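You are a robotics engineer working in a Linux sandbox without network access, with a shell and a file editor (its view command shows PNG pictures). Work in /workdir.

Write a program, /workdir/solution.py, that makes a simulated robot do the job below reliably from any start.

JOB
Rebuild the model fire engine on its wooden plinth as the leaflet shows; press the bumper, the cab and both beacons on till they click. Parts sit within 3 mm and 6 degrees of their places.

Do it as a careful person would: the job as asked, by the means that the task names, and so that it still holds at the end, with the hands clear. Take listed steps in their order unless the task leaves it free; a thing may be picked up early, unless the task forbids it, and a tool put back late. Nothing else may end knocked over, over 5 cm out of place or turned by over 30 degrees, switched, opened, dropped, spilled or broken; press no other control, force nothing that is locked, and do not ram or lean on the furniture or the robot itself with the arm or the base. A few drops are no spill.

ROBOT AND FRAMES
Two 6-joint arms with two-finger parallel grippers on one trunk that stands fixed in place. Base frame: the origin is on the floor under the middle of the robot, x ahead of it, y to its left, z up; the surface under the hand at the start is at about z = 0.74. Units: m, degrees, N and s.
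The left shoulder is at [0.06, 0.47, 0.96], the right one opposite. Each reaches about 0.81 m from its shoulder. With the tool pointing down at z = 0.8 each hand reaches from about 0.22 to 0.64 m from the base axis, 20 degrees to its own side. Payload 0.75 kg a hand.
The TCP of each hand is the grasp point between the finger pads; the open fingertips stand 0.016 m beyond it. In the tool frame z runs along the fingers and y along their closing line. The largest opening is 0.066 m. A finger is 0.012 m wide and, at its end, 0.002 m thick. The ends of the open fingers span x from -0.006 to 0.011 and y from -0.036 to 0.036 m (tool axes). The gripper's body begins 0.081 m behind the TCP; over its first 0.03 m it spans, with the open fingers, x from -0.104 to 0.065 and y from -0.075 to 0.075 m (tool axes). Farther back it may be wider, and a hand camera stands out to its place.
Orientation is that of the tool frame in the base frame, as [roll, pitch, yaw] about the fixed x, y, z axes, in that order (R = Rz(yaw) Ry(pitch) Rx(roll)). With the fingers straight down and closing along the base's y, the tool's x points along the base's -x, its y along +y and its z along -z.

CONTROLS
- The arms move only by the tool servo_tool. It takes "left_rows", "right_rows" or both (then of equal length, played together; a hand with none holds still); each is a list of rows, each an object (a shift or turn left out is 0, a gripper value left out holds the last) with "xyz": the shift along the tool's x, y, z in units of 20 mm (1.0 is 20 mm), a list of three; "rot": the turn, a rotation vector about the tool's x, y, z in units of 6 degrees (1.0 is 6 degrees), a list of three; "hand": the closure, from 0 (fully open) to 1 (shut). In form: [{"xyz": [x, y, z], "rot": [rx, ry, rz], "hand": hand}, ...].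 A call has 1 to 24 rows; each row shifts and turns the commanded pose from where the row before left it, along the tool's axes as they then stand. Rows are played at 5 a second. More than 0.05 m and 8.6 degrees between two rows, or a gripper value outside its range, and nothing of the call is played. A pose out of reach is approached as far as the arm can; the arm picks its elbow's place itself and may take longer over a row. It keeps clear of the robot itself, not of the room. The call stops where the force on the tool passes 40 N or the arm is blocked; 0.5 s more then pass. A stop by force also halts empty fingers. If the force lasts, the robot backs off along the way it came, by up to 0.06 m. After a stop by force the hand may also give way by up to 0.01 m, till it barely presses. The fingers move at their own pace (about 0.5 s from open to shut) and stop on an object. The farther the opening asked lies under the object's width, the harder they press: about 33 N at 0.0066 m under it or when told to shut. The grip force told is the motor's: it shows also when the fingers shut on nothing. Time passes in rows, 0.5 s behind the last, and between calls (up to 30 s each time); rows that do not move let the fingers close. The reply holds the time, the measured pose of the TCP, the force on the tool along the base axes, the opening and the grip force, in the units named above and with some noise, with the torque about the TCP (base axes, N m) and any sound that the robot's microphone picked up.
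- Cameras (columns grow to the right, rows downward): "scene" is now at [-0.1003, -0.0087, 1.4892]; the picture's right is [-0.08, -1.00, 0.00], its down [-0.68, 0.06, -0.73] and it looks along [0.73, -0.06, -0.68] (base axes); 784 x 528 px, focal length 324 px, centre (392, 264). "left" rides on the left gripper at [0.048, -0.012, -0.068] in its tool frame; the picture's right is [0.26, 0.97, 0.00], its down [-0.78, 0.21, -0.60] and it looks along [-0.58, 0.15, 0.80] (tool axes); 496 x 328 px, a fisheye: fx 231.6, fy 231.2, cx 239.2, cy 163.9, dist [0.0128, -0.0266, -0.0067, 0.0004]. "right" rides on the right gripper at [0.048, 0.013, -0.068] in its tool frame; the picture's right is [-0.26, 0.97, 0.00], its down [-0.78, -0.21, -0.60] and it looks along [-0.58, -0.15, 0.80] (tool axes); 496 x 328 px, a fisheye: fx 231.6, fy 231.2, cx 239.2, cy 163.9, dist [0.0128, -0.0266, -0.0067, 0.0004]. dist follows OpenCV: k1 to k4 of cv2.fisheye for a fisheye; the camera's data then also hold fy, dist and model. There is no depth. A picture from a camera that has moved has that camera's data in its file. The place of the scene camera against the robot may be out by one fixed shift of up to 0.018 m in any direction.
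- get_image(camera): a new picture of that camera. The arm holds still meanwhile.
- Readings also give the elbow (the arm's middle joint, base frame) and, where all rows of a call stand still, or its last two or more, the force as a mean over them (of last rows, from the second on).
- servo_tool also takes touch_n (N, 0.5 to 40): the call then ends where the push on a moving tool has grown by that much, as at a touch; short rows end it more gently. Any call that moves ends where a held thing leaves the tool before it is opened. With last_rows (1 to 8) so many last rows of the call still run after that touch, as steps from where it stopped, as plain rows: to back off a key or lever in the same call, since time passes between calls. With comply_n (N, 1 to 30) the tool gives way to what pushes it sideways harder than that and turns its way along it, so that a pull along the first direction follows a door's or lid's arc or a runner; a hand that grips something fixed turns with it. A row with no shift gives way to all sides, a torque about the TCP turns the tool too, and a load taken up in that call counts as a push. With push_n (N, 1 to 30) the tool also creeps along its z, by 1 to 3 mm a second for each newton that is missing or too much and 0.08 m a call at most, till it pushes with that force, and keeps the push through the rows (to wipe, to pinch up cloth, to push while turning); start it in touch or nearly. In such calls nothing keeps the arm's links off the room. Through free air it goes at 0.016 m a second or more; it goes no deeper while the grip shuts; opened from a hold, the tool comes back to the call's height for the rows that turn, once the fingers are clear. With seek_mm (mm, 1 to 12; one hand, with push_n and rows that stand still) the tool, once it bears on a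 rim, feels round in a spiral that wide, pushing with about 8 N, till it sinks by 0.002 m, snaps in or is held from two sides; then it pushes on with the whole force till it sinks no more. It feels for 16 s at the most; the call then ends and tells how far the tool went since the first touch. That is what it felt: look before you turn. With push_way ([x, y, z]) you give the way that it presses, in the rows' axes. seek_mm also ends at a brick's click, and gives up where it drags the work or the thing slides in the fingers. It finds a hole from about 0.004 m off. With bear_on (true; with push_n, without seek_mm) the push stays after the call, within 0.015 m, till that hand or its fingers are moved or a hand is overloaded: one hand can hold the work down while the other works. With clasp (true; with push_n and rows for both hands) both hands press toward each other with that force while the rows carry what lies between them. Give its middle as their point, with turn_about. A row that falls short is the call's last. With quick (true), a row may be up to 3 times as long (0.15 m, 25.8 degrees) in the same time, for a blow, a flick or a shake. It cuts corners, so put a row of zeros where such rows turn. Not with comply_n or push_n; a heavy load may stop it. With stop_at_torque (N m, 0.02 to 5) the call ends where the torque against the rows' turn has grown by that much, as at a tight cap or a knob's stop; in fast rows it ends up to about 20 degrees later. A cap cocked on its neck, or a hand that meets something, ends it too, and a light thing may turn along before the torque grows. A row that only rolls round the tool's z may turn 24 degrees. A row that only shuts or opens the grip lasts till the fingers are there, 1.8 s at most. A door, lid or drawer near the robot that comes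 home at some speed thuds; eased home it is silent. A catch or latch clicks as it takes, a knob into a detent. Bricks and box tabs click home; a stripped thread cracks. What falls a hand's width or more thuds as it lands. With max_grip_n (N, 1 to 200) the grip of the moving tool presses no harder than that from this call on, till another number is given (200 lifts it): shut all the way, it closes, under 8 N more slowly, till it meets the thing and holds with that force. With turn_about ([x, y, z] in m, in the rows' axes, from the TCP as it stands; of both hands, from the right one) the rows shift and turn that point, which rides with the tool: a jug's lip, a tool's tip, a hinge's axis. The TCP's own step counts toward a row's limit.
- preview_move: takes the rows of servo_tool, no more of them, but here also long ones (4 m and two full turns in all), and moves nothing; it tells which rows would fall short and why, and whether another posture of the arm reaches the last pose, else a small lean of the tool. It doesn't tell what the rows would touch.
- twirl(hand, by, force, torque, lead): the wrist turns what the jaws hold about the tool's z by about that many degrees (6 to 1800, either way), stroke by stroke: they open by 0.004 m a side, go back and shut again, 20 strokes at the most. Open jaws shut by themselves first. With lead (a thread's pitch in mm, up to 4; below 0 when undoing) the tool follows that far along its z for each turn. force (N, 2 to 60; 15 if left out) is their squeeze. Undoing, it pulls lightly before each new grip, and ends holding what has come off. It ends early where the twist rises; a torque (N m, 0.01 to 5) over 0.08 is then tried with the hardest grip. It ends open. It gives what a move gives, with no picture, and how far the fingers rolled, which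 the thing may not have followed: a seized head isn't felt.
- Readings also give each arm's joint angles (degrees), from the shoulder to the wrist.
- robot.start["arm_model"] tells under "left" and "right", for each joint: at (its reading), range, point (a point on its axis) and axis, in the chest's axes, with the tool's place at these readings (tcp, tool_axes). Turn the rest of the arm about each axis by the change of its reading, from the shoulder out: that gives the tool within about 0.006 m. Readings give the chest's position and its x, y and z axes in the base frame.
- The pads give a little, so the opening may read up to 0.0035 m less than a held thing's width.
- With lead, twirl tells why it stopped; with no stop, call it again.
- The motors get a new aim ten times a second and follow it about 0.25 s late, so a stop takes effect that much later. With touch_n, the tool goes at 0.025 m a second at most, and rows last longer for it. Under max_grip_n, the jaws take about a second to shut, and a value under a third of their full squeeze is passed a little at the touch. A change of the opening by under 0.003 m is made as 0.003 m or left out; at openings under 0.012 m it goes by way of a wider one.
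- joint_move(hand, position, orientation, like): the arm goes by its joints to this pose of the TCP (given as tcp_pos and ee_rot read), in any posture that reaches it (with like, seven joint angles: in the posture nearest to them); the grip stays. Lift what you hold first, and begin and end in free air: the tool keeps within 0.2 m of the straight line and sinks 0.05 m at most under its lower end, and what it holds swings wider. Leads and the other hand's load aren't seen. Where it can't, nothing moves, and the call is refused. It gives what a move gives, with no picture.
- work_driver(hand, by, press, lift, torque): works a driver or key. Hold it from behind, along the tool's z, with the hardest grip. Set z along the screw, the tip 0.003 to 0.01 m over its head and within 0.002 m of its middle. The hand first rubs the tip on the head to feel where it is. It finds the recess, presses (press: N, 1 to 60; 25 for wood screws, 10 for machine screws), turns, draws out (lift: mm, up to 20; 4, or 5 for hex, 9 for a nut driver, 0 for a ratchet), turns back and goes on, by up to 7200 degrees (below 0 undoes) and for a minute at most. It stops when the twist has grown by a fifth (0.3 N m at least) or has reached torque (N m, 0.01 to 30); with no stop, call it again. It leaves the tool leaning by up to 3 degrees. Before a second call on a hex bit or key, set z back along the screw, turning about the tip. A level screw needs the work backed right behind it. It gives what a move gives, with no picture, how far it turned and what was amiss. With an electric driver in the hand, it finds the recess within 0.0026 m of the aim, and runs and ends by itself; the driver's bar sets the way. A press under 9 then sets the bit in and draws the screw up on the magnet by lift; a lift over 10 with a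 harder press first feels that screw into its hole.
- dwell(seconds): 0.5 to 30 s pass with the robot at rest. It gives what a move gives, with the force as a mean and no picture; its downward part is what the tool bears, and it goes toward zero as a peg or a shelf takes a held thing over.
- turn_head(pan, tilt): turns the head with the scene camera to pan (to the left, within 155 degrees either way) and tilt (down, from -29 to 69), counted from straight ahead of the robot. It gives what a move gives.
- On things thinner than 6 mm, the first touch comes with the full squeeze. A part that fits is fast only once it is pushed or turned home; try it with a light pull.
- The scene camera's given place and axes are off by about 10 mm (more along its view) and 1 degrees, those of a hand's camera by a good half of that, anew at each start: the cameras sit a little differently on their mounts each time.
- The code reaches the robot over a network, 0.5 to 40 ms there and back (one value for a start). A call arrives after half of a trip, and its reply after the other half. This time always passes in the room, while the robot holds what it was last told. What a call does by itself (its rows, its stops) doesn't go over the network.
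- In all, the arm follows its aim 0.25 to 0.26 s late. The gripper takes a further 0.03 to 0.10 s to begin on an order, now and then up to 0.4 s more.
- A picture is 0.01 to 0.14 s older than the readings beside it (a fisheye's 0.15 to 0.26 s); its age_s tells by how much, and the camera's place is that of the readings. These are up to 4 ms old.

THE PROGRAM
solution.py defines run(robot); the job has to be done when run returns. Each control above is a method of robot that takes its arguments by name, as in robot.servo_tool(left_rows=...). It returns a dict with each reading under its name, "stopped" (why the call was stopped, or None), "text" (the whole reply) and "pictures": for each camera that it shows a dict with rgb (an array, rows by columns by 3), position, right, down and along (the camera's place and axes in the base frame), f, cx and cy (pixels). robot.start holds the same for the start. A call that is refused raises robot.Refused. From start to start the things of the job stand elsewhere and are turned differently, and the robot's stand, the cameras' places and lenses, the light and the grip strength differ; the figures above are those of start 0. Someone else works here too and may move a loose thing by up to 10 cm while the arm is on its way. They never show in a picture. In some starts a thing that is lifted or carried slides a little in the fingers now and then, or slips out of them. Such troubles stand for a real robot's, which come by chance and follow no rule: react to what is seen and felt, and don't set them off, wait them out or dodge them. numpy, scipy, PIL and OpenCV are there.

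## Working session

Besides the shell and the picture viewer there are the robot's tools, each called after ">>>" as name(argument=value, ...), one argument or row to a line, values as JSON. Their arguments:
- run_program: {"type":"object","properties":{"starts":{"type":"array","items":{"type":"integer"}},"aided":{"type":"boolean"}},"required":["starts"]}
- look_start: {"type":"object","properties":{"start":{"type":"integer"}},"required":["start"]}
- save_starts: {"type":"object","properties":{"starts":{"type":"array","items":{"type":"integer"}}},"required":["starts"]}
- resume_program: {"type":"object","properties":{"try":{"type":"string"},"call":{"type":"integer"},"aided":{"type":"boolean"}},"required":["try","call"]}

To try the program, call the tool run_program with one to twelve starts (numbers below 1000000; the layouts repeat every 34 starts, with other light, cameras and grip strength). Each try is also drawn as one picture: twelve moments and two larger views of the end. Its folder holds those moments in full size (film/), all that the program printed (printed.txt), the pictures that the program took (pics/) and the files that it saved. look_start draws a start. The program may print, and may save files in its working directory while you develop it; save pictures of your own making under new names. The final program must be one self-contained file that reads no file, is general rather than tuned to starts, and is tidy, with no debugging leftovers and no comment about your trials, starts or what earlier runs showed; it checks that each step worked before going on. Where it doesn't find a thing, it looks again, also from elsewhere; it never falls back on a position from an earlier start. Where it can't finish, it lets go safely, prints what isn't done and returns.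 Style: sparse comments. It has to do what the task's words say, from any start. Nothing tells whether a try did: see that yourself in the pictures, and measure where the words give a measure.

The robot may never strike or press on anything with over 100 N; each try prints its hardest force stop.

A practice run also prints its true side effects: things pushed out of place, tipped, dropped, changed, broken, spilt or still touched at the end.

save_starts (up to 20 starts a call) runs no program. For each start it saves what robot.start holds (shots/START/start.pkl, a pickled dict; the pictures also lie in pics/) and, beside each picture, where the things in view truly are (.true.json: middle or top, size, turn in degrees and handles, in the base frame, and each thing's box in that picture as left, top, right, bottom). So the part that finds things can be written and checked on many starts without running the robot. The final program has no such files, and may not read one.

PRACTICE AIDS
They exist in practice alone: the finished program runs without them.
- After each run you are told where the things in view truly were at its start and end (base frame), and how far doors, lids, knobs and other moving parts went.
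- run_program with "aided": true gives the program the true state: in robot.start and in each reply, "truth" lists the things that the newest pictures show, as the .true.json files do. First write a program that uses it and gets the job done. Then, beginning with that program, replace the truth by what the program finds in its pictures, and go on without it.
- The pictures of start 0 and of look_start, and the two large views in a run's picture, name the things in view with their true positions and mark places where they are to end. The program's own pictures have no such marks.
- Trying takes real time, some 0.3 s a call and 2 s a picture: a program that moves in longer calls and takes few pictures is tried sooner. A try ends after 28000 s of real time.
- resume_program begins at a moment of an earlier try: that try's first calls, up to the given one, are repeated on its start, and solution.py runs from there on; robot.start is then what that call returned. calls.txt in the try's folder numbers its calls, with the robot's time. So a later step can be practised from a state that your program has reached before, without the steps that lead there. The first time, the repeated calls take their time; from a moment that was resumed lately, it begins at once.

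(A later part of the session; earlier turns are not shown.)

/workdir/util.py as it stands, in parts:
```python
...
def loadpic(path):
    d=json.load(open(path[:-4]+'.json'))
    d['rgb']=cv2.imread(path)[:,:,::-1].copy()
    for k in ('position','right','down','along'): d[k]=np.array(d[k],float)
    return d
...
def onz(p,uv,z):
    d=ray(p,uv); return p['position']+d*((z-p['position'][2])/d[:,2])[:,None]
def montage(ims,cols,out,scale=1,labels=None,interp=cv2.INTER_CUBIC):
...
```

View /workdir/v/a.png

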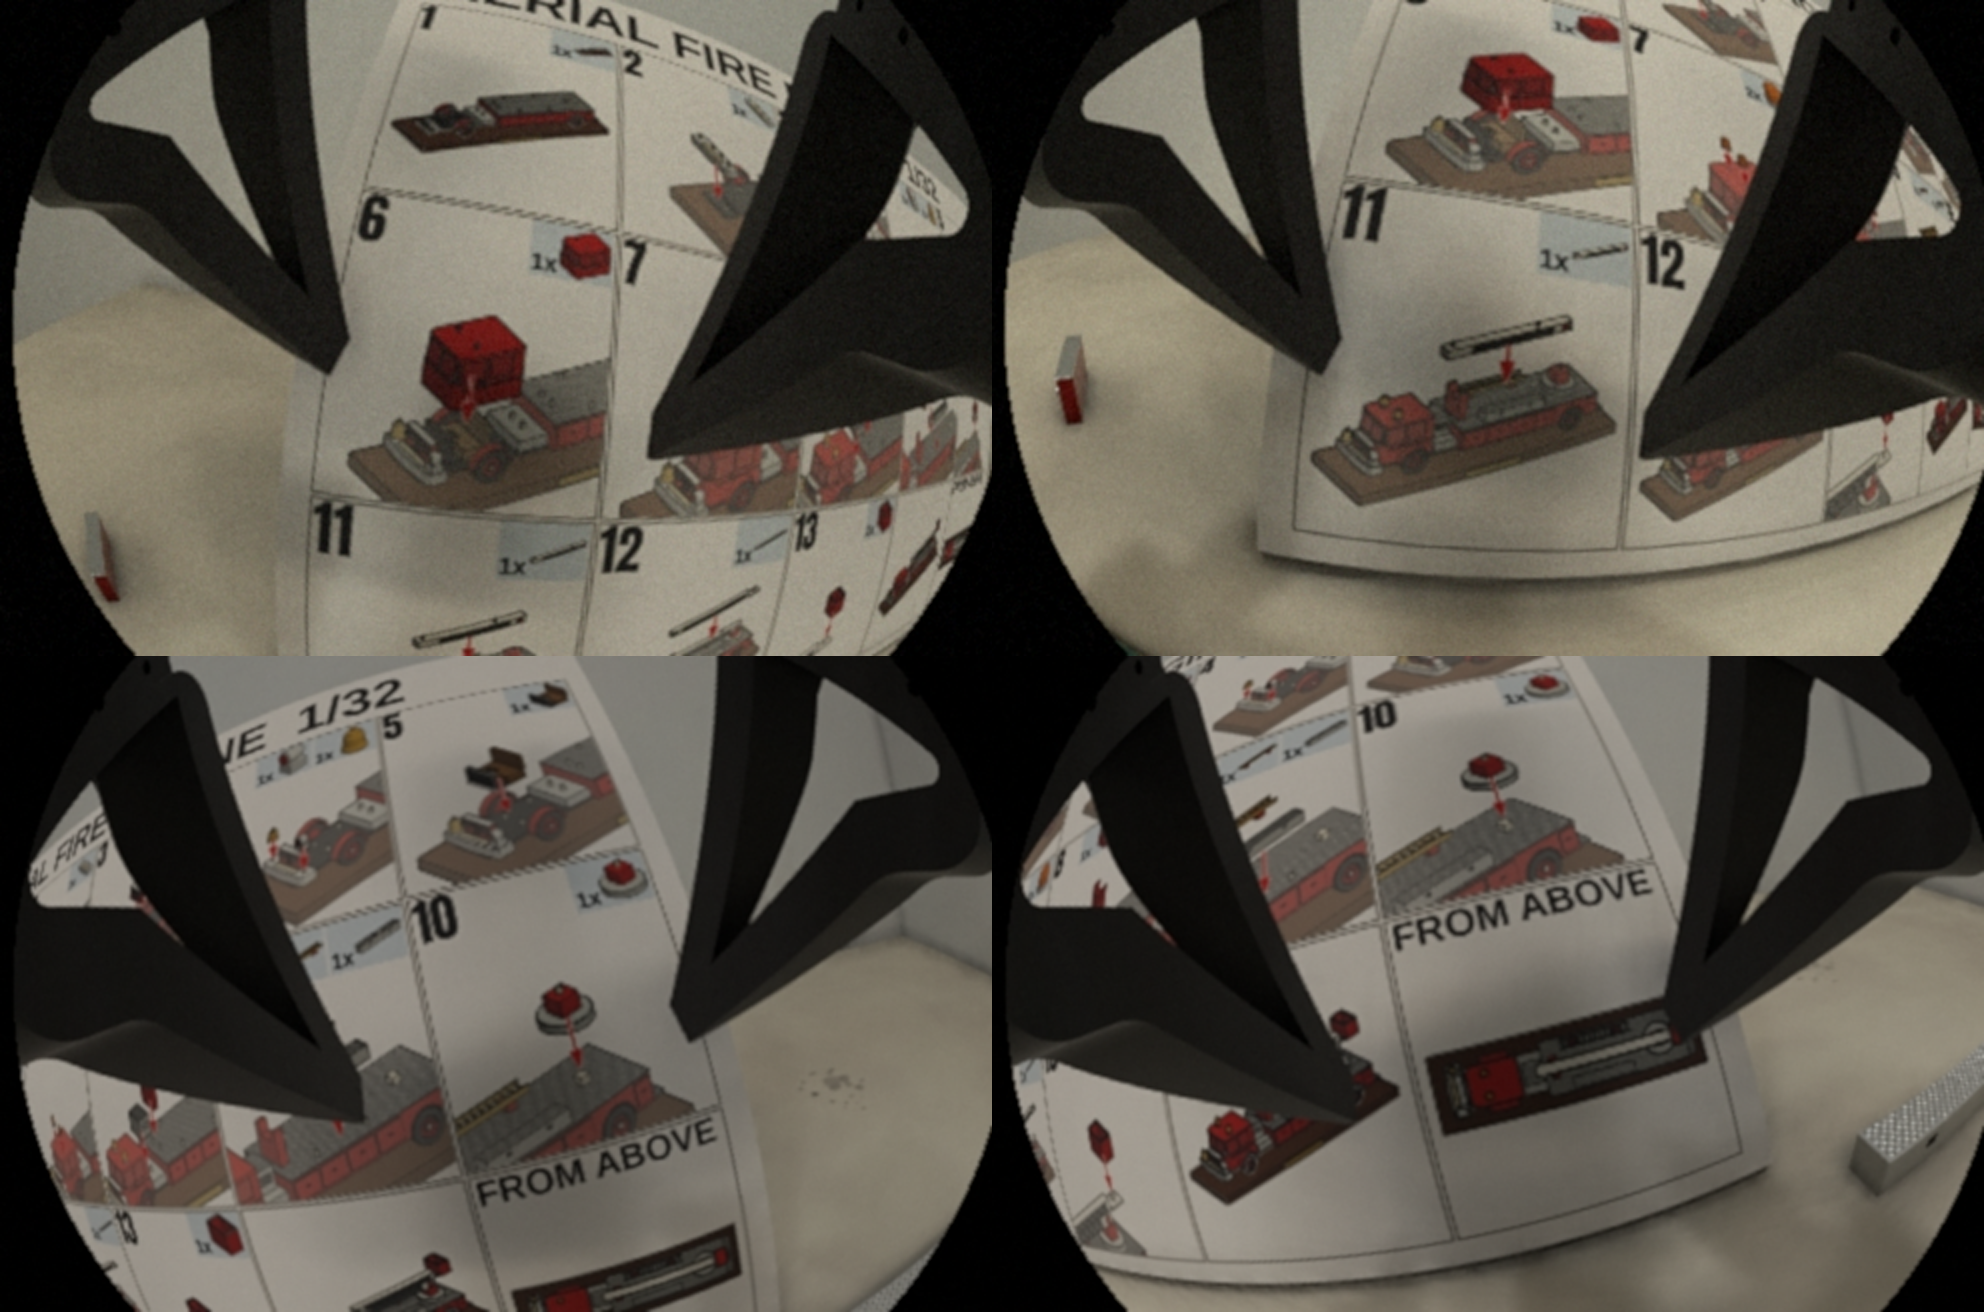

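```bash
mkdir -p /workdir/src; cd /workdir; cat > src/x_base.py <<'E'
import numpy as np, time, pickle
from scipy.spatial.transform import Rotation as Rot
UPPER, FORE, HAND, BEND = 0.30594, 0.300, 0.1997, np.radians(11.31)
def rx(a): c,s=np.cos(a),np.sin(a); return np.array([[1,0,0],[0,c,-s],[0,s,c]])
def ry(a): c,s=np.cos(a),np.sin(a); return np.array([[c,0,s],[0,1,0],[-s,0,c]])
def rz(a): c,s=np.cos(a),np.sin(a); return np.array([[c,-s,0],[s,c,0],[0,0,1]])
def orient(heading,lean):
    return rz(np.radians(heading))@ry(np.pi-np.radians(lean))
SH={'left':np.array([0.06,0.47,0.96]),'right':np.array([0.06,-0.47,0.96])}
def fk(h,q):
    a,s,e,r,w,t=q
    R1=rz(a); el=SH[h]+R1@ry(s+BEND)@[0,0,UPPER]
    R3=R1@ry(s+e); wr=el+R3@[0,0,FORE]
    R=R3@rz(r)@ry(w)@rz(t)
    return wr+R[:,2]*HAND,R
def ik(h,p,R):
    d=p-R[:,2]*HAND-SH[h]; L=np.linalg.norm(d)
    Lc=min(L,UPPER+FORE-1e-6)
    a=np.arctan2(d[1],d[0]); el=np.arctan2(np.hypot(d[0],d[1]),d[2])
    s=el-np.arccos(np.clip((UPPER**2+Lc*Lc-FORE**2)/(2*UPPER*Lc),-1,1))-BEND
    e=np.pi-np.arccos((UPPER**2+FORE**2-Lc*Lc)/(2*UPPER*FORE))+BEND
    M=(rz(a)@ry(s+e)).T@R
    return np.array([a,s,e,np.arctan2(M[1,2],M[0,2]),np.arccos(np.clip(M[2,2],-1,1)),np.arctan2(M[2,1],-M[2,0])]),L
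class Bot:
    def __init__(s,robot):
        s.robot=robot; s.r=robot.start; s.log=[]; s.n=0
        s.cmd={h:s.pose(h) for h in SH}
        s.truth={}
        s.note(s.r,'start')
    def note(s,r,tag):
        s.r=r
        for t in r.get('truth',[]) or []:
            s.truth[t['name']]=t
        d={k:v for k,v in r.items() if k not in('arm_model',)}
        d['tag']=tag; d['cmd']=dict(s.cmd); s.log.append(d)
        return r
    def save(s): pickle.dump(s.log,open('log.pkl','wb'))
    def pose(s,h): return np.array(s.r[h+'_tcp_pos']),Rot.from_euler('xyz',s.r[h+'_ee_rot'],degrees=True).as_matrix()
    def play(s,h,poses,hand=None,tag='',**kw):
        for i in range(0,len(poses),24):
            rows=[]; p0,R0=s.cmd[h]
            for p,R in poses[i:i+24]:
                row={'xyz':(R0.T@(p-p0)/0.02).tolist(),'rot':(Rot.from_matrix(R0.T@R).as_rotvec(degrees=True)/6).tolist()}
                if hand is not None: row['hand']=hand
                rows.append(row); p0,R0=p,R
            s.cmd[h]=(p0,R0)
            r=s.note(s.robot.servo_tool(**{h+'_rows':rows},**kw),tag)
            if r['stopped']:
                print('stopped',tag,r['stopped']); s.cmd[h]=s.pose(h); break
        return s.r
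    def path(s,h,p1,R1,step=0.04,turn=8):
        p0,R0=s.cmd[h]; t0=ik(h,p0,R0)[0][5]; t1=ik(h,p1,R1)[0][5]
        def at(u):
            p=p0+(p1-p0)*u; z=R0[:,2]*(1-u)+R1[:,2]*u; z/=np.linalg.norm(z)
            x=np.cross([0,1,0],z); x/=np.linalg.norm(x); R=np.stack([x,np.cross(z,x),z],1)
            return p,R@rz(t0+(t1-t0)*u-ik(h,p,R)[0][5])
        n=max(1,int(np.ceil(np.linalg.norm(p1-p0)/step)))
        while True:
            P=[at(i/n) for i in range(n+1)]
            if max(np.degrees(Rot.from_matrix(a[1].T@b[1]).magnitude()) for a,b in zip(P,P[1:]))<=turn: return P[1:]
            n+=1
    def go(s,h,p,R,hold=0,step=0.04,**kw):
        P=s.path(h,np.array(p,float),R,step)
        return s.play(h,P+[P[-1]]*hold,**kw)
    def reach(s,h,p,R,n=1,**kw):
        p=np.array(p,float); p0,R0=s.cmd[h]; pm,Rm=s.pose(h)
        s.go(h,p+(p0-pm)*0.5,R,**kw)
        for i in range(n):
            pm,Rm=s.pose(h); p0,R0=s.cmd[h]
            s.go(h,p0+p-pm,R@Rm.T@R0,hold=1,**kw)
    def pic(s,cam,tag=''):
        return s.note(s.robot.get_image(camera=cam),tag)['pictures'][cam]
E
cat > src/x1.py <<'E'
def run(robot):
    b=Bot(robot)
    for h in SH:
        print(h,np.degrees(ik(h,*b.pose(h))[0]).round(1),b.r[h+'_joint angles'])
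    def show(tag,h):
        p,R=b.pose(h); c,C=b.cmd[h]
        print(tag,'t',b.r['time'],'pos',(p*1000).round(1),'err',((p-c)*1000).round(1),'rot',Rot.from_matrix(R@C.T).as_rotvec(degrees=True).round(1),'F',b.r[h+'_force'],'q',b.r[h+'_joint angles'],'dq',np.degrees(ik(h,p,R)[0]-ik(h,c,C)[0]).round(2))
    h='left'
    b.go('right',[0.3,-0.45,1.0],orient(0,0))
    R=orient(0,0); p=np.array([0.46,0.15,0.86])
    b.go(h,p,R); show('go',h)
    for i in range(3): b.go(h,p,R); show('still',h)
    b.note(robot.dwell(seconds=3),'dwell'); show('dwell',h)
    for ax in (2,0,1):
        for sg in (1,-1):
            for i in range(8):
                p=p.copy(); p[ax]+=sg*0.003
                b.go(h,p,R); show('ax%d %d'%(ax,sg),h)
    b.save()
E
cat > mk.sh <<'E'
#!/bin/bash
cd /workdir; cat $(for f in "$@"; do echo src/$f.py; done) > solution.py
E
chmod +x mk.sh; ./mk.sh x_base x1
```

```text
(no output)
```

>>> run_program(
  starts=[0],
)

```text
start 0: the program ran to its end; ended at 45 s after 54 calls; force stops 0; side effects: none; picture: runs/005_start0/film.png
truly, at the start (base frame, m): fire engine chassis middle [0.498, -0.068, 0.784], turned -90.0 degrees; headlight panel middle [0.676, 0.259, 0.749], turned -47.0 degrees; brass bell middle [0.515, 0.317, 0.756], turned 123.0 degrees; siren middle [0.502, 0.249, 0.758], turned -76.0 degrees; cab interior middle [0.377, 0.18, 0.765], turned -137.0 degrees; engine cover middle [0.288, 0.14, 0.761], turned -101.0 degrees; tool locker middle [0.675, -0.335, 0.747], turned 95.0 degrees; yellow ladder middle [0.559, -0.346, 0.755], turned -99.0 degrees; boom cradle middle [0.294, -0.298, 0.767], turned -36.0 degrees; boom turret middle [0.354, -0.3, 0.764], turned -144.0 degrees; main boom middle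 [0.388, -0.073, 0.758], turned -87.0 degrees; basket boom middle [0.318, -0.084, 0.754], turned -89.0 degrees; rescue basket middle [0.288, -0.358, 0.76], turned -136.0 degrees; front bumper middle [0.543, 0.167, 0.756], turned 67.0 degrees; fire engine cab middle [0.365, 0.37, 0.778], turned -125.0 degrees; amber beacon middle [0.271, -0.035, 0.755], turned -62.0 degrees
truly, at the end (base frame, m): fire engine chassis middle [0.498, -0.068, 0.784], turned -90.0 degrees; headlight panel middle [0.676, 0.259, 0.749], turned -47.0 degrees; siren middle [0.502, 0.249, 0.758], turned -76.0 degrees; cab interior middle [0.377, 0.18, 0.765], turned -137.0 degrees; engine cover middle [0.288, 0.14, 0.761], turned -101.0 degrees; tool locker middle [0.675, -0.335, 0.747], turned 95.0 degrees; yellow ladder middle [0.559, -0.346, 0.755], turned -99.0 degrees; boom cradle middle [0.294, -0.298, 0.767], turned -36.0 degrees; boom turret middle [0.354, -0.3, 0.764], turned -144.0 degrees; main boom middle [0.388, -0.073, 0.758], turned -87.0 degrees; basket boom middle [0.318, -0.084, 0.754], turned -89.0 degrees; rescue basket middle [0.288, -0.358, 0.76], turned -136.0 degrees; front bumper middle [0.543, 0.167, 0.756], turned 67.0 degrees; fire engine cab middle [0.365, 0.37, 0.778], turned -125.0 degrees; amber beacon middle [0.271, -0.035, 0.755], turned -62.0 degrees; green work board middle [0.426, -0.068, 0.744], turned -90.0 degrees
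-13.7, -3.1] q [38.1, 37.9, 0.0, 73.5, 0.4, 69.7, 37.9] dq [-0.22  1.45 -0.85 -0.32  0.43 -0.2 ]
ax1 1 t 35.9 pos [458.8 159.8 850.7] err [-1.2 -2.2 -9.3] rot [0.4 1.  0.1] F [16.4, -12.7, -2.8] q [37.7, 37.6, 0.0, 74.1, 0.4, 69.3, 37.6] dq [-0.16  1.49 -0.8  -0.32  0.34 -0.14]
ax1 1 t 36.7 pos [458.4 162.6 851.4] err [-1.6 -2.4 -8.6] rot [ 0.3  1.  -0. ] F [15.4, -13.4, -2.1] q [37.5, 37.1, 0.0, 74.9, 0.4, 69.1, 37.4] dq [-0.18  1.36 -0.69 -0.4   0.3  -0.03]
ax1 1 t 37.4 pos [458.1 165.7 851.5] err [-1.9 -2.3 -8.5] rot [ 0.4  1.  -0. ] F [14.3, -13.0, -2.9] q [37.3, 36.7, 0.0, 75.6, 0.4, 68.8, 37.0] dq [-0.23  1.33 -0.65 -0.31  0.36 -0.11]
ax1 1 t 38.1 pos [458.3 168.2 851.5] err [-1.7 -2.8 -8.5] rot [ 0.4  1.  -0. ] F [15.6, -12.1, -3.7] q [37.0, 36.5, 0.0, 76.0, 0.4, 68.6, 36.8] dq [-0.26  1.42 -0.8  -0.3   0.42 -0.14]
ax1 1 t 38.9 pos [458.  171.6 850.9] err [-2.  -2.4 -9.1] rot [ 0.3  1.  -0. ] F [15.0, -12.6, -2.8] q [36.7, 36.1, 0.0, 76.9, 0.4, 68.1, 36.6] dq [-0.22  1.33 -0.51 -0.39  0.16 -0.07]
ax1 -1 t 39.6 pos [457.9 171.6 851. ] err [-2.1  0.6 -9. ] rot [ 0.3  1.  -0. ] F [3.4, -2.4, -5.3] q [36.7, 36.0, 0.0, 76.9, 0.4, 68.1, 36.6] dq [ 0.05  0.97  0.12 -0.39 -0.11  0.2 ]
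ax1 -1 t 40.4 pos [457.2 169.4 852.1] err [-2.8  1.4 -7.9] rot [ 0.3  0.9 -0. ] F [-5.2, 3.8, -4.6] q [37.0, 36.0, 0.0, 76.7, 0.4, 68.2, 36.8] dq [ 0.06  0.63  0.5  -0.33 -0.23  0.18]
ax1 -1 t 41.1 pos [458.1 166.2 855.6] err [-1.9  1.2 -4.4] rot [ 0.1  0.6 -0. ] F [-7.9, 7.2, -2.3] q [37.2, 36.0, 0.0, 76.0, 0.4, 68.6, 37.0] dq [ 0.09  0.27  0.42 -0.3  -0.15  0.2 ]
ax1 -1 t 41.8 pos [458.7 163.1 858.3] err [-1.3  1.1 -1.7] rot [-0.2  0.4  0.1] F [-10.2, 8.0, -2.0] q [37.5, 36.0, 0.0, 75.4, 0.4, 68.8, 37.3] dq [ 0.17 -0.07  0.48 -0.43 -0.21  0.23]
ax1 -1 t 42.6 pos [459.3 159.8 861.5] err [-0.7  0.8  1.5] rot [-0.4  0.1  0.1] F [-12.8, 10.3, -0.8] q [37.7, 36.1, 0.0, 74.7, 0.4, 69.1, 37.6] dq [ 0.17 -0.43  0.47 -0.4  -0.21  0.22]
ax1 -1 t 43.3 pos [459.6 156.4 861.2] err [-0.4  0.4  1.2] rot [-0.4  0.1  0.1] F [-13.2, 10.4, -0.3] q [38.0, 36.5, 0.0, 73.9, 0.4, 69.5, 37.9] dq [ 0.16 -0.32  0.33 -0.4  -0.18  0.2 ]
ax1 -1 t 44.0 pos [459.  153.  861.7] err [-1.   0.   1.7] rot [-0.4  0.1  0. ] F [-13.7, 10.4, -0.6] q [38.3, 36.7, 0.0, 73.4, 0.4, 69.7, 38.2] dq [ 0.08 -0.4   0.38 -0.4  -0.15  0.22]
ax1 -1 t 44.8 pos [459.4 150.7 862. ] err [-0.6  0.7  2. ] rot [-0.4  0.1  0. ] F [-13.6, 11.1, -0.6] q [38.5, 37.1, 0.0, 72.7, 0.4, 70.1, 38.3] dq [ 0.17 -0.45  0.4  -0.4  -0.13  0.3 ]
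```

```bash
cd /workdir; cat $(ls -d runs/* | tail -1)/printed.txt | sed 's/ q \[[^]]*\]//'; ls $(ls -d runs/* | tail -1)
```

```text
left [-53.5  23.8  72.2   0.1  85.  -53.3] [53.5, 24.0, 0.0, 72.1, 0.0, 85.0, 53.2]
right [50.2  6.6 81.9  0.1 92.4 49.9] [50.2, 6.7, 0.0, 81.8, 0.1, 92.4, 49.9]
go t 3.7 pos [457.1 151.2 863.2] err [-2.9  1.2  3.2] rot [-0.   0.5  0.3] F [-11.7, 9.6, 1.2] dq [ 0.02 -0.56  0.37 -0.33  0.58 -0.16]
still t 4.4 pos [457.4 150.5 862.5] err [-2.6  0.5  2.5] rot [-0.1  0.5  0.2] F [-11.6, 9.8, 0.5] dq [ 0.01 -0.42  0.26 -0.41  0.49 -0.05]
still t 5.2 pos [457.6 150.4 862.6] err [-2.4  0.4  2.6] rot [-0.1  0.5  0.2] F [-11.1, 9.1, 1.7] dq [ 0.02 -0.39  0.17 -0.41  0.54 -0.04]
still t 5.9 pos [457.7 150.3 862.6] err [-2.3  0.3  2.6] rot [-0.1  0.4  0.2] F [-11.6, 8.7, 1.6] dq [-0.01 -0.41  0.22 -0.35  0.44 -0.09]
dwell t 9.4 pos [458.3 150.  862.7] err [-1.7  0.   2.7] rot [-0.2  0.4  0.2] F [-8.7, 6.6, 1.6] dq [ 0.04 -0.33  0.05 -0.43  0.46 -0.02]
ax2 1 t 10.2 pos [458.3 149.9 862.7] err [-1.7 -0.1 -0.3] rot [-0.2  0.4  0.2] F [-7.9, 6.2, -1.2] dq [ 0.03 -0.1   0.25 -0.43  0.04 -0.03]
ax2 1 t 10.9 pos [457.8 150.3 863.4] err [-2.2  0.3 -2.6] rot [-0.   0.6  0.2] F [-8.0, 7.7, -2.8] dq [ 0.02  0.13  0.3  -0.4   0.04 -0.05]
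ax2 1 t 11.6 pos [458.1 150.  865.7] err [-1.9  0.  -3.3] rot [-0.   0.6  0.2] F [-8.1, 6.9, -3.0] dq [ 0.01  0.26  0.2  -0.4   0.01 -0.06]
ax2 1 t 12.4 pos [457.7 150.6 866.5] err [-2.3  0.6 -5.5] rot [0.2 0.8 0.2] F [-7.6, 6.6, -3.8] dq [ 0.03  0.47  0.27 -0.36  0.01 -0.06]
ax2 1 t 13.1 pos [457.4 150.4 867.9] err [-2.6  0.4 -7.1] rot [0.2 1.  0.2] F [-6.2, 4.9, -5.1] dq [ 0.04  0.66  0.25 -0.49 -0.   -0.01]
ax2 1 t 13.8 pos [457.2 150.4 868.8] err [-2.8  0.4 -9.2] rot [0.3 1.1 0.2] F [-3.7, 2.4, -5.8] dq [ 0.02  0.86  0.31 -0.48 -0.12 -0.03]
ax2 1 t 14.6 pos [457.1 150.8 870. ] err [ -2.9   0.8 -11. ] rot [0.5 1.2 0.2] F [-2.6, 2.3, -6.0] dq [ 0.01  1.05  0.33 -0.38 -0.13 -0.07]
ax2 1 t 15.3 pos [456.9 150.6 872.3] err [ -3.1   0.6 -11.7] rot [0.5 1.3 0.2] F [-2.0, 1.4, -6.6] dq [ 0.    1.13  0.33 -0.44 -0.13 -0.06]
ax2 -1 t 16.1 pos [457.  150.5 872.5] err [-3.   0.5 -8.5] rot [0.5 1.3 0.2] F [0.9, -0.6, -3.4] dq [ 0.    0.96 -0.01 -0.44  0.38 -0.06]
ax2 -1 t 16.8 pos [458.2 149.8 872.7] err [-1.8 -0.2 -5.3] rot [0.2 1.  0.2] F [2.6, -1.8, -1.1] dq [ 0.04  0.74 -0.25 -0.49  0.42 -0.01]
ax2 -1 t 17.5 pos [459.6 148.9 872.6] err [-0.4 -1.1 -2.4] rot [-0.   0.6  0.1] F [6.0, -4.0, 1.0] dq [ 0.02  0.57 -0.55 -0.39  0.44  0.04]
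ax2 -1 t 18.2 pos [460.5 148.  872.4] err [ 0.5 -2.   0.4] rot [-0.3  0.4  0.1] F [8.7, -6.8, 2.0] dq [ 0.05  0.4  -0.8  -0.51  0.52  0.1 ]
ax2 -1 t 19.0 pos [460.9 147.6 871.3] err [ 0.9 -2.4  2.3] rot [-0.4  0.1  0.1] F [6.1, -5.3, 3.9] dq [-0.    0.17 -0.77 -0.39  0.43  0.02]
ax2 -1 t 19.7 pos [461.4 147.1 870.1] err [ 1.4 -2.9  4.1] rot [-0.6 -0.1  0.1] F [4.0, -4.3, 4.6] dq [ 0.   -0.01 -0.81 -0.43  0.36  0.04]
ax2 -1 t 20.5 pos [461.  147.3 867.9] err [ 1.  -2.7  4.9] rot [-0.6 -0.1  0.1] F [4.0, -3.3, 4.0] dq [-0.01 -0.16 -0.69 -0.43  0.4   0.03]
ax2 -1 t 21.2 pos [461.6 147.1 866. ] err [ 1.6 -2.9  6. ] rot [-0.7 -0.2  0.1] F [2.4, -2.5, 5.2] dq [ 0.02 -0.23 -0.8  -0.45  0.44  0.07]
ax0 1 t 21.9 pos [461.1 147.7 861.5] err [-1.9 -2.3  1.5] rot [-0.4  0.2  0. ] F [-13.3, 9.3, -0.7] dq [-0.16 -0.18  0.03 -0.46  0.06 -0.01]
ax0 1 t 22.7 pos [463.4 147.6 861.7] err [-2.6 -2.4  1.7] rot [-0.4  0.1  0. ] F [-14.5, 10.8, -0.3] dq [-0.24 -0.35  0.3  -0.4  -0.12 -0.11]
ax0 1 t 23.4 pos [466.4 147.3 861.7] err [-2.6 -2.7  1.7] rot [-0.4  0.1  0. ] F [-14.8, 10.8, -0.9] dq [-0.27 -0.32  0.24 -0.4  -0.09 -0.14]
ax0 1 t 24.1 pos [469.5 148.1 861.7] err [-2.5 -1.9  1.7] rot [-0.4  0.1  0.1] F [-13.9, 10.6, -1.0] dq [-0.19 -0.41  0.41 -0.4  -0.17 -0.16]
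ax0 1 t 24.9 pos [472.4 148.2 861.3] err [-2.6 -1.8  1.3] rot [-0.3  0.2  0.1] F [-14.9, 10.0, 0.3] dq [-0.19 -0.31  0.31 -0.38 -0.03 -0.18]
ax0 1 t 25.6 pos [475.6 148.1 861.1] err [-2.4 -1.9  1.1] rot [-0.4  0.1  0.1] F [-15.7, 10.9, -1.0] dq [-0.18 -0.36  0.44 -0.4  -0.25 -0.16]
ax0 1 t 26.4 pos [478.7 148.  861. ] err [-2.3 -2.   1. ] rot [-0.4  0.1  0.1] F [-14.9, 11.3, -0.6] dq [-0.18 -0.33  0.4  -0.4  -0.24 -0.16]
ax0 1 t 27.1 pos [481.2 147.4 861.2] err [-2.8 -2.6  1.2] rot [-0.4  0.2  0. ] F [-16.2, 11.3, -0.8] dq [-0.24 -0.29  0.3  -0.46 -0.09 -0.11]
ax0 -1 t 27.8 pos [481.3 147.4 861.2] err [ 0.3 -2.6  1.2] rot [-0.4  0.2  0. ] F [3.8, -2.4, 4.0] dq [-0.04  0.26 -0.71 -0.46  0.37  0.09]
ax0 -1 t 28.6 pos [479.5 148.9 857.1] err [ 1.5 -1.1 -2.9] rot [-0.1  0.5  0.1] F [10.9, -8.2, 0.7] dq [ 0.15  0.86 -1.   -0.4   0.48  0.17]
ax0 -1 t 29.3 pos [475.  150.5 851. ] err [-0.   0.5 -9. ] rot [0.3 1.  0.1] F [16.1, -11.9, -1.5] dq [ 0.18  1.3  -0.57 -0.39  0.25  0.21]
ax0 -1 t 30.0 pos [472.3 150.8 850. ] err [  0.3   0.8 -10. ] rot [0.4 1.1 0.1] F [17.5, -13.1, -2.2] dq [ 0.23  1.48 -0.71 -0.37  0.34  0.25]
ax0 -1 t 30.8 pos [469.6 150.5 850.6] err [ 0.6  0.5 -9.4] rot [0.4 1.1 0.1] F [17.1, -12.7, -2.3] dq [ 0.22  1.52 -0.89 -0.38  0.48  0.25]
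ax0 -1 t 31.5 pos [465.9 149.7 850.4] err [-0.1 -0.3 -9.6] rot [0.4 1.1 0.1] F [17.6, -13.5, -2.1] dq [ 0.11  1.52 -0.84 -0.39  0.43  0.14]
ax0 -1 t 32.2 pos [463.2 149.8 850.8] err [ 0.2 -0.2 -9.2] rot [0.4 1.1 0.1] F [18.1, -13.5, -3.0] dq [ 0.14  1.52 -0.91 -0.39  0.5   0.17]
ax0 -1 t 33.0 pos [460.5 149.7 850.8] err [ 0.5 -0.3 -9.2] rot [ 0.4  1.1 -0. ] F [16.5, -12.6, -2.4] dq [ 0.15  1.58 -1.01 -0.39  0.54  0.29]
ax1 1 t 33.7 pos [458.1 151.2 851.2] err [-1.9 -1.8 -8.8] rot [0.4 1.1 0.1] F [16.0, -13.1, -1.7] dq [-0.14  1.36 -0.67 -0.4   0.42 -0.1 ]
ax1 1 t 34.5 pos [458.5 153.2 851.1] err [-1.5 -2.8 -8.9] rot [ 0.4  1.  -0. ] F [16.4, -12.8, -2.6] dq [-0.23  1.5  -0.9  -0.33  0.44 -0.11]
ax1 1 t 35.2 pos [458.5 156.4 851.3] err [-1.5 -2.6 -8.7] rot [0.4 1.  0.1] F [14.8, -13.7, -3.1] dq [-0.22  1.45 -0.85 -0.32  0.43 -0.2 ]
ax1 1 t 35.9 pos [458.8 159.8 850.7] err [-1.2 -2.2 -9.3] rot [0.4 1.  0.1] F [16.4, -12.7, -2.8] dq [-0.16  1.49 -0.8  -0.32  0.34 -0.14]
ax1 1 t 36.7 pos [458.4 162.6 851.4] err [-1.6 -2.4 -8.6] rot [ 0.3  1.  -0. ] F [15.4, -13.4, -2.1] dq [-0.18  1.36 -0.69 -0.4   0.3  -0.03]
ax1 1 t 37.4 pos [458.1 165.7 851.5] err [-1.9 -2.3 -8.5] rot [ 0.4  1.  -0. ] F [14.3, -13.0, -2.9] dq [-0.23  1.33 -0.65 -0.31  0.36 -0.11]
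ax1 1 t 38.1 pos [458.3 168.2 851.5] err [-1.7 -2.8 -8.5] rot [ 0.4  1.  -0. ] F [15.6, -12.1, -3.7] dq [-0.26  1.42 -0.8  -0.3   0.42 -0.14]
ax1 1 t 38.9 pos [458.  171.6 850.9] err [-2.  -2.4 -9.1] rot [ 0.3  1.  -0. ] F [15.0, -12.6, -2.8] dq [-0.22  1.33 -0.51 -0.39  0.16 -0.07]
ax1 -1 t 39.6 pos [457.9 171.6 851. ] err [-2.1  0.6 -9. ] rot [ 0.3  1.  -0. ] F [3.4, -2.4, -5.3] dq [ 0.05  0.97  0.12 -0.39 -0.11  0.2 ]
ax1 -1 t 40.4 pos [457.2 169.4 852.1] err [-2.8  1.4 -7.9] rot [ 0.3  0.9 -0. ] F [-5.2, 3.8, -4.6] dq [ 0.06  0.63  0.5  -0.33 -0.23  0.18]
ax1 -1 t 41.1 pos [458.1 166.2 855.6] err [-1.9  1.2 -4.4] rot [ 0.1  0.6 -0. ] F [-7.9, 7.2, -2.3] dq [ 0.09  0.27  0.42 -0.3  -0.15  0.2 ]
ax1 -1 t 41.8 pos [458.7 163.1 858.3] err [-1.3  1.1 -1.7] rot [-0.2  0.4  0.1] F [-10.2, 8.0, -2.0] dq [ 0.17 -0.07  0.48 -0.43 -0.21  0.23]
ax1 -1 t 42.6 pos [459.3 159.8 861.5] err [-0.7  0.8  1.5] rot [-0.4  0.1  0.1] F [-12.8, 10.3, -0.8] dq [ 0.17 -0.43  0.47 -0.4  -0.21  0.22]
ax1 -1 t 43.3 pos [459.6 156.4 861.2] err [-0.4  0.4  1.2] rot [-0.4  0.1  0.1] F [-13.2, 10.4, -0.3] dq [ 0.16 -0.32  0.33 -0.4  -0.18  0.2 ]
ax1 -1 t 44.0 pos [459.  153.  861.7] err [-1.   0.   1.7] rot [-0.4  0.1  0. ] F [-13.7, 10.4, -0.6] dq [ 0.08 -0.4   0.38 -0.4  -0.15  0.22]
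ax1 -1 t 44.8 pos [459.4 150.7 862. ] err [-0.6  0.7  2. ] rot [-0.4  0.1  0. ] F [-13.6, 11.1, -0.6] dq [ 0.17 -0.45  0.4  -0.4  -0.13  0.3 ]
calls.txt
film
film.png
log.pkl
pics
printed.txt
solution.py
```

```bash
cd /workdir; python3 -c "
from util import *
montage([loadpic(f'shots/{s}/pics/000_scene.png')['rgb'][60:360,200:600] for s in (10,19,21,3)],2,'v/a.png',2)
"
```

```text
(no output)
```

View /workdir/v/a.png

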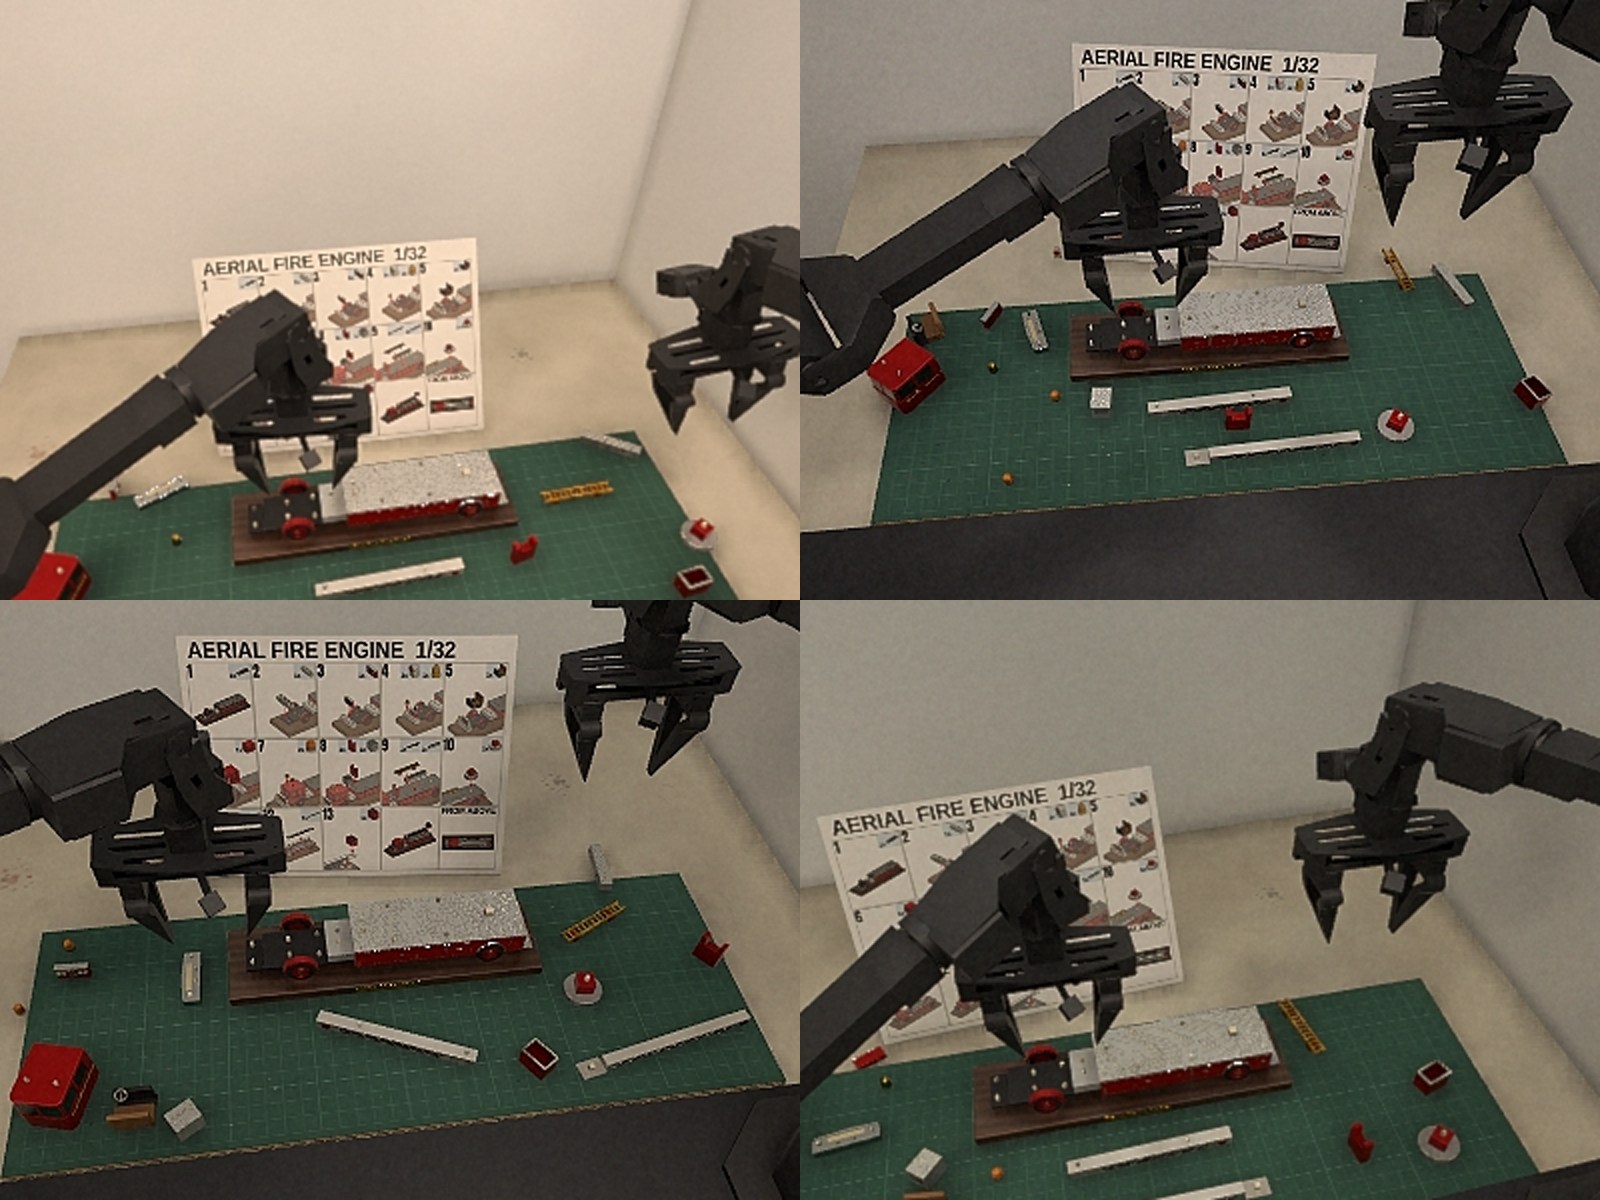

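```bash
cd /workdir; python3 -c "
from util import *
p=loadpic('shots/21/pics/000_scene.png')
print(onz(p,[[450,197.5],[330,197]],0.742))
for z in (0.98,1.0,1.02): print(onz(p,[[289,78.5],[458.5,77.5]],z))
for t in json.load(open('shots/21/pics/000_scene.true.json'))['things']:
    if 'box' in t and t['name'] in('tool locker','yellow ladder','front bumper','headlight panel'):
        b=t['box']; print(t['name'],t['centre'],onz(p,[(b[0]+b[2])/2,(b[1]+b[3])/2],t['centre'][2]))
"
```

```text
[[ 0.57499631 -0.28208114  0.742     ]
 [ 0.62670051  0.05674212  0.742     ]]
[[ 0.82887615  0.11926522  0.98      ]
 [ 0.76958441 -0.3189462   0.98      ]]
[[ 0.79002198  0.11383374  1.        ]
 [ 0.73316322 -0.30639609  1.        ]]
[[ 0.75116781  0.10840226  1.02      ]
 [ 0.69674203 -0.29384598  1.02      ]]
headlight panel [0.48, 0.291, 0.757] [[0.47453585 0.29707029 0.757     ]]
tool locker [0.579, -0.425, 0.753] [[ 0.55928738 -0.42205211  0.753     ]]
yellow ladder [0.475, -0.38, 0.755] [[ 0.45970639 -0.37925665  0.755     ]]
front bumper [0.452, 0.146, 0.756] [[0.44077099 0.14847725 0.756     ]]
```

```bash
cd /workdir; cat > src/x2.py <<'E'
def run(robot):
    b=Bot(robot)
    home={'left':[0.3,0.45,1.0],'right':[0.3,-0.45,1.0]}
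    b.go('right',home['right'],orient(0,0))
    BR=np.array([0.590,-0.284,0.742]); e=np.array([0.14,0.99,0]); f=np.array([0.99,-0.14,0])
    up=f*np.sin(np.radians(26))+np.array([0,0,np.cos(np.radians(26))]); n=np.cross(up,e); n*=-np.sign(n[0])
    for h,cols,hd in (('left',(4,3,2),-25),('right',(0,1,2),12)):
        cam=np.array([0.048,-0.012 if h=='left' else 0.013,-0.068])
        R=orient(hd,45)
        b.go(h,[0.5,0.15 if h=='left' else -0.25,1.0],R)
        for c in cols:
            for s in ((0.215,0.13,0.06) if c%2==0 else (0.06,0.13,0.215)):
                p=BR+e*(0.048+0.081*c)+up*s
                tcp=p-R@np.array([-0.5,0.12*(1 if h=='left' else -1),0.86])*0.14-R@cam
                while ik(h,tcp,R)[1]>0.595: tcp=tcp-0.005*(tcp-SH[h])/np.linalg.norm(tcp-SH[h])
                tcp[2]=max(tcp[2],0.87 if c<4 else 0.84)
                b.go(h,tcp+[0,0,0.01],R,hold=1)
                b.pic(h,'leaf%d_%d'%(c,s*1000))
        b.go(h,[0.5,0.15 if h=='left' else -0.25,1.0],R)
        b.go(h,home[h],orient(0,0))
    b.pic('scene','scene')
    b.save()
E
./mk.sh x_base x2
cat >> util.py <<'E'
def lastrun(k=-1): return sorted(glob.glob('/workdir/runs/*'))[k]
def loadlog(d=None):
    return pickle.load(open((d or lastrun())+'/log.pkl','rb'))
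def pics(L):
    return [(e['tag'],c,p,e) for e in L for c,p in e['pictures'].items() if e['tag']!='start']
E
```

```text
(no output)
```

>>> run_program(
  starts=[21],
  aided=true,
)

```text
start 21: the program ran to its end; ended at 36 s after 44 calls; force stops 1, the hardest at 40 N; side effects: none; picture: runs/006_start21/film.png
truly, at the start (base frame, m): fire engine chassis middle [0.461, -0.097, 0.784], turned -90.0 degrees; headlight panel middle [0.48, 0.291, 0.757], turned -3.0 degrees; brass bell middle [0.59, 0.211, 0.748], turned -117.0 degrees; siren middle [0.663, 0.214, 0.75], turned 61.0 degrees; cab interior middle [0.276, 0.205, 0.765], turned 179.0 degrees; engine cover middle [0.255, 0.149, 0.761], turned 33.0 degrees; tool locker middle [0.579, -0.425, 0.753], turned 171.0 degrees; yellow ladder middle [0.475, -0.38, 0.755], turned 116.0 degrees; boom cradle middle [0.404, -0.511, 0.767], turned -55.0 degrees; boom turret middle [0.374, -0.336, 0.764], turned 81.0 degrees; main boom middle [0.332, -0.094, 0.758], turned 66.0 degrees; basket boom middle [0.285, -0.411, 0.754], turned 102.0 degrees; rescue basket middle [0.279, -0.252, 0.76], turned -57.0 degrees; front bumper middle [0.452, 0.146, 0.756], turned -91.0 degrees; fire engine cab middle [0.307, 0.287, 0.778], turned -15.0 degrees; amber beacon middle [0.438, 0.355, 0.747], turned 142.0 degrees
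truly, at the end (base frame, m): fire engine chassis middle [0.461, -0.097, 0.784], turned -90.0 degrees; headlight panel middle [0.48, 0.291, 0.757], turned -3.0 degrees; brass bell middle [0.59, 0.211, 0.748], turned -117.0 degrees; siren middle [0.663, 0.214, 0.75], turned 61.0 degrees; cab interior middle [0.276, 0.205, 0.765], turned 179.0 degrees; engine cover middle [0.255, 0.149, 0.761], turned 33.0 degrees; tool locker middle [0.579, -0.425, 0.753], turned 171.0 degrees; yellow ladder middle [0.475, -0.38, 0.755], turned 116.0 degrees; boom cradle middle [0.404, -0.511, 0.767], turned -55.0 degrees; boom turret middle [0.374, -0.336, 0.764], turned 81.0 degrees; main boom middle [0.332, -0.094, 0.758], turned 66.0 degrees; basket boom middle [0.285, -0.411, 0.754], turned 102.0 degrees; rescue basket middle [0.279, -0.252, 0.76], turned -57.0 degrees; front bumper middle [0.452, 0.146, 0.756], turned -91.0 degrees; fire engine cab middle [0.307, 0.287, 0.778], turned -15.0 degrees; amber beacon middle [0.438, 0.355, 0.747], turned 142.0 degrees
stopped  stopped in row 3 (left hand): the force on the tool passed its limit at 40 N (the readings are from after the stop); the commanded pose is now the measured one
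```

```bash
cd /workdir; python3 -c "
from util import *
P=pics(loadlog())
f=lambda p: np.clip(p['rgb'][::-1,::-1][30:328,100:400].astype(float)*1.35,0,255).astype(np.uint8)
D={t+c[0]:p for t,c,p,e in P}
ks=[f'leaf{c}_{s}'+('l' if c>2 else 'r') for s in (215,130,60) for c in (4,3,2,1,0)]
montage([f(D[k]) for k in ks],5,'v/a.png',1.33)
"
```

```text
(no output)
```

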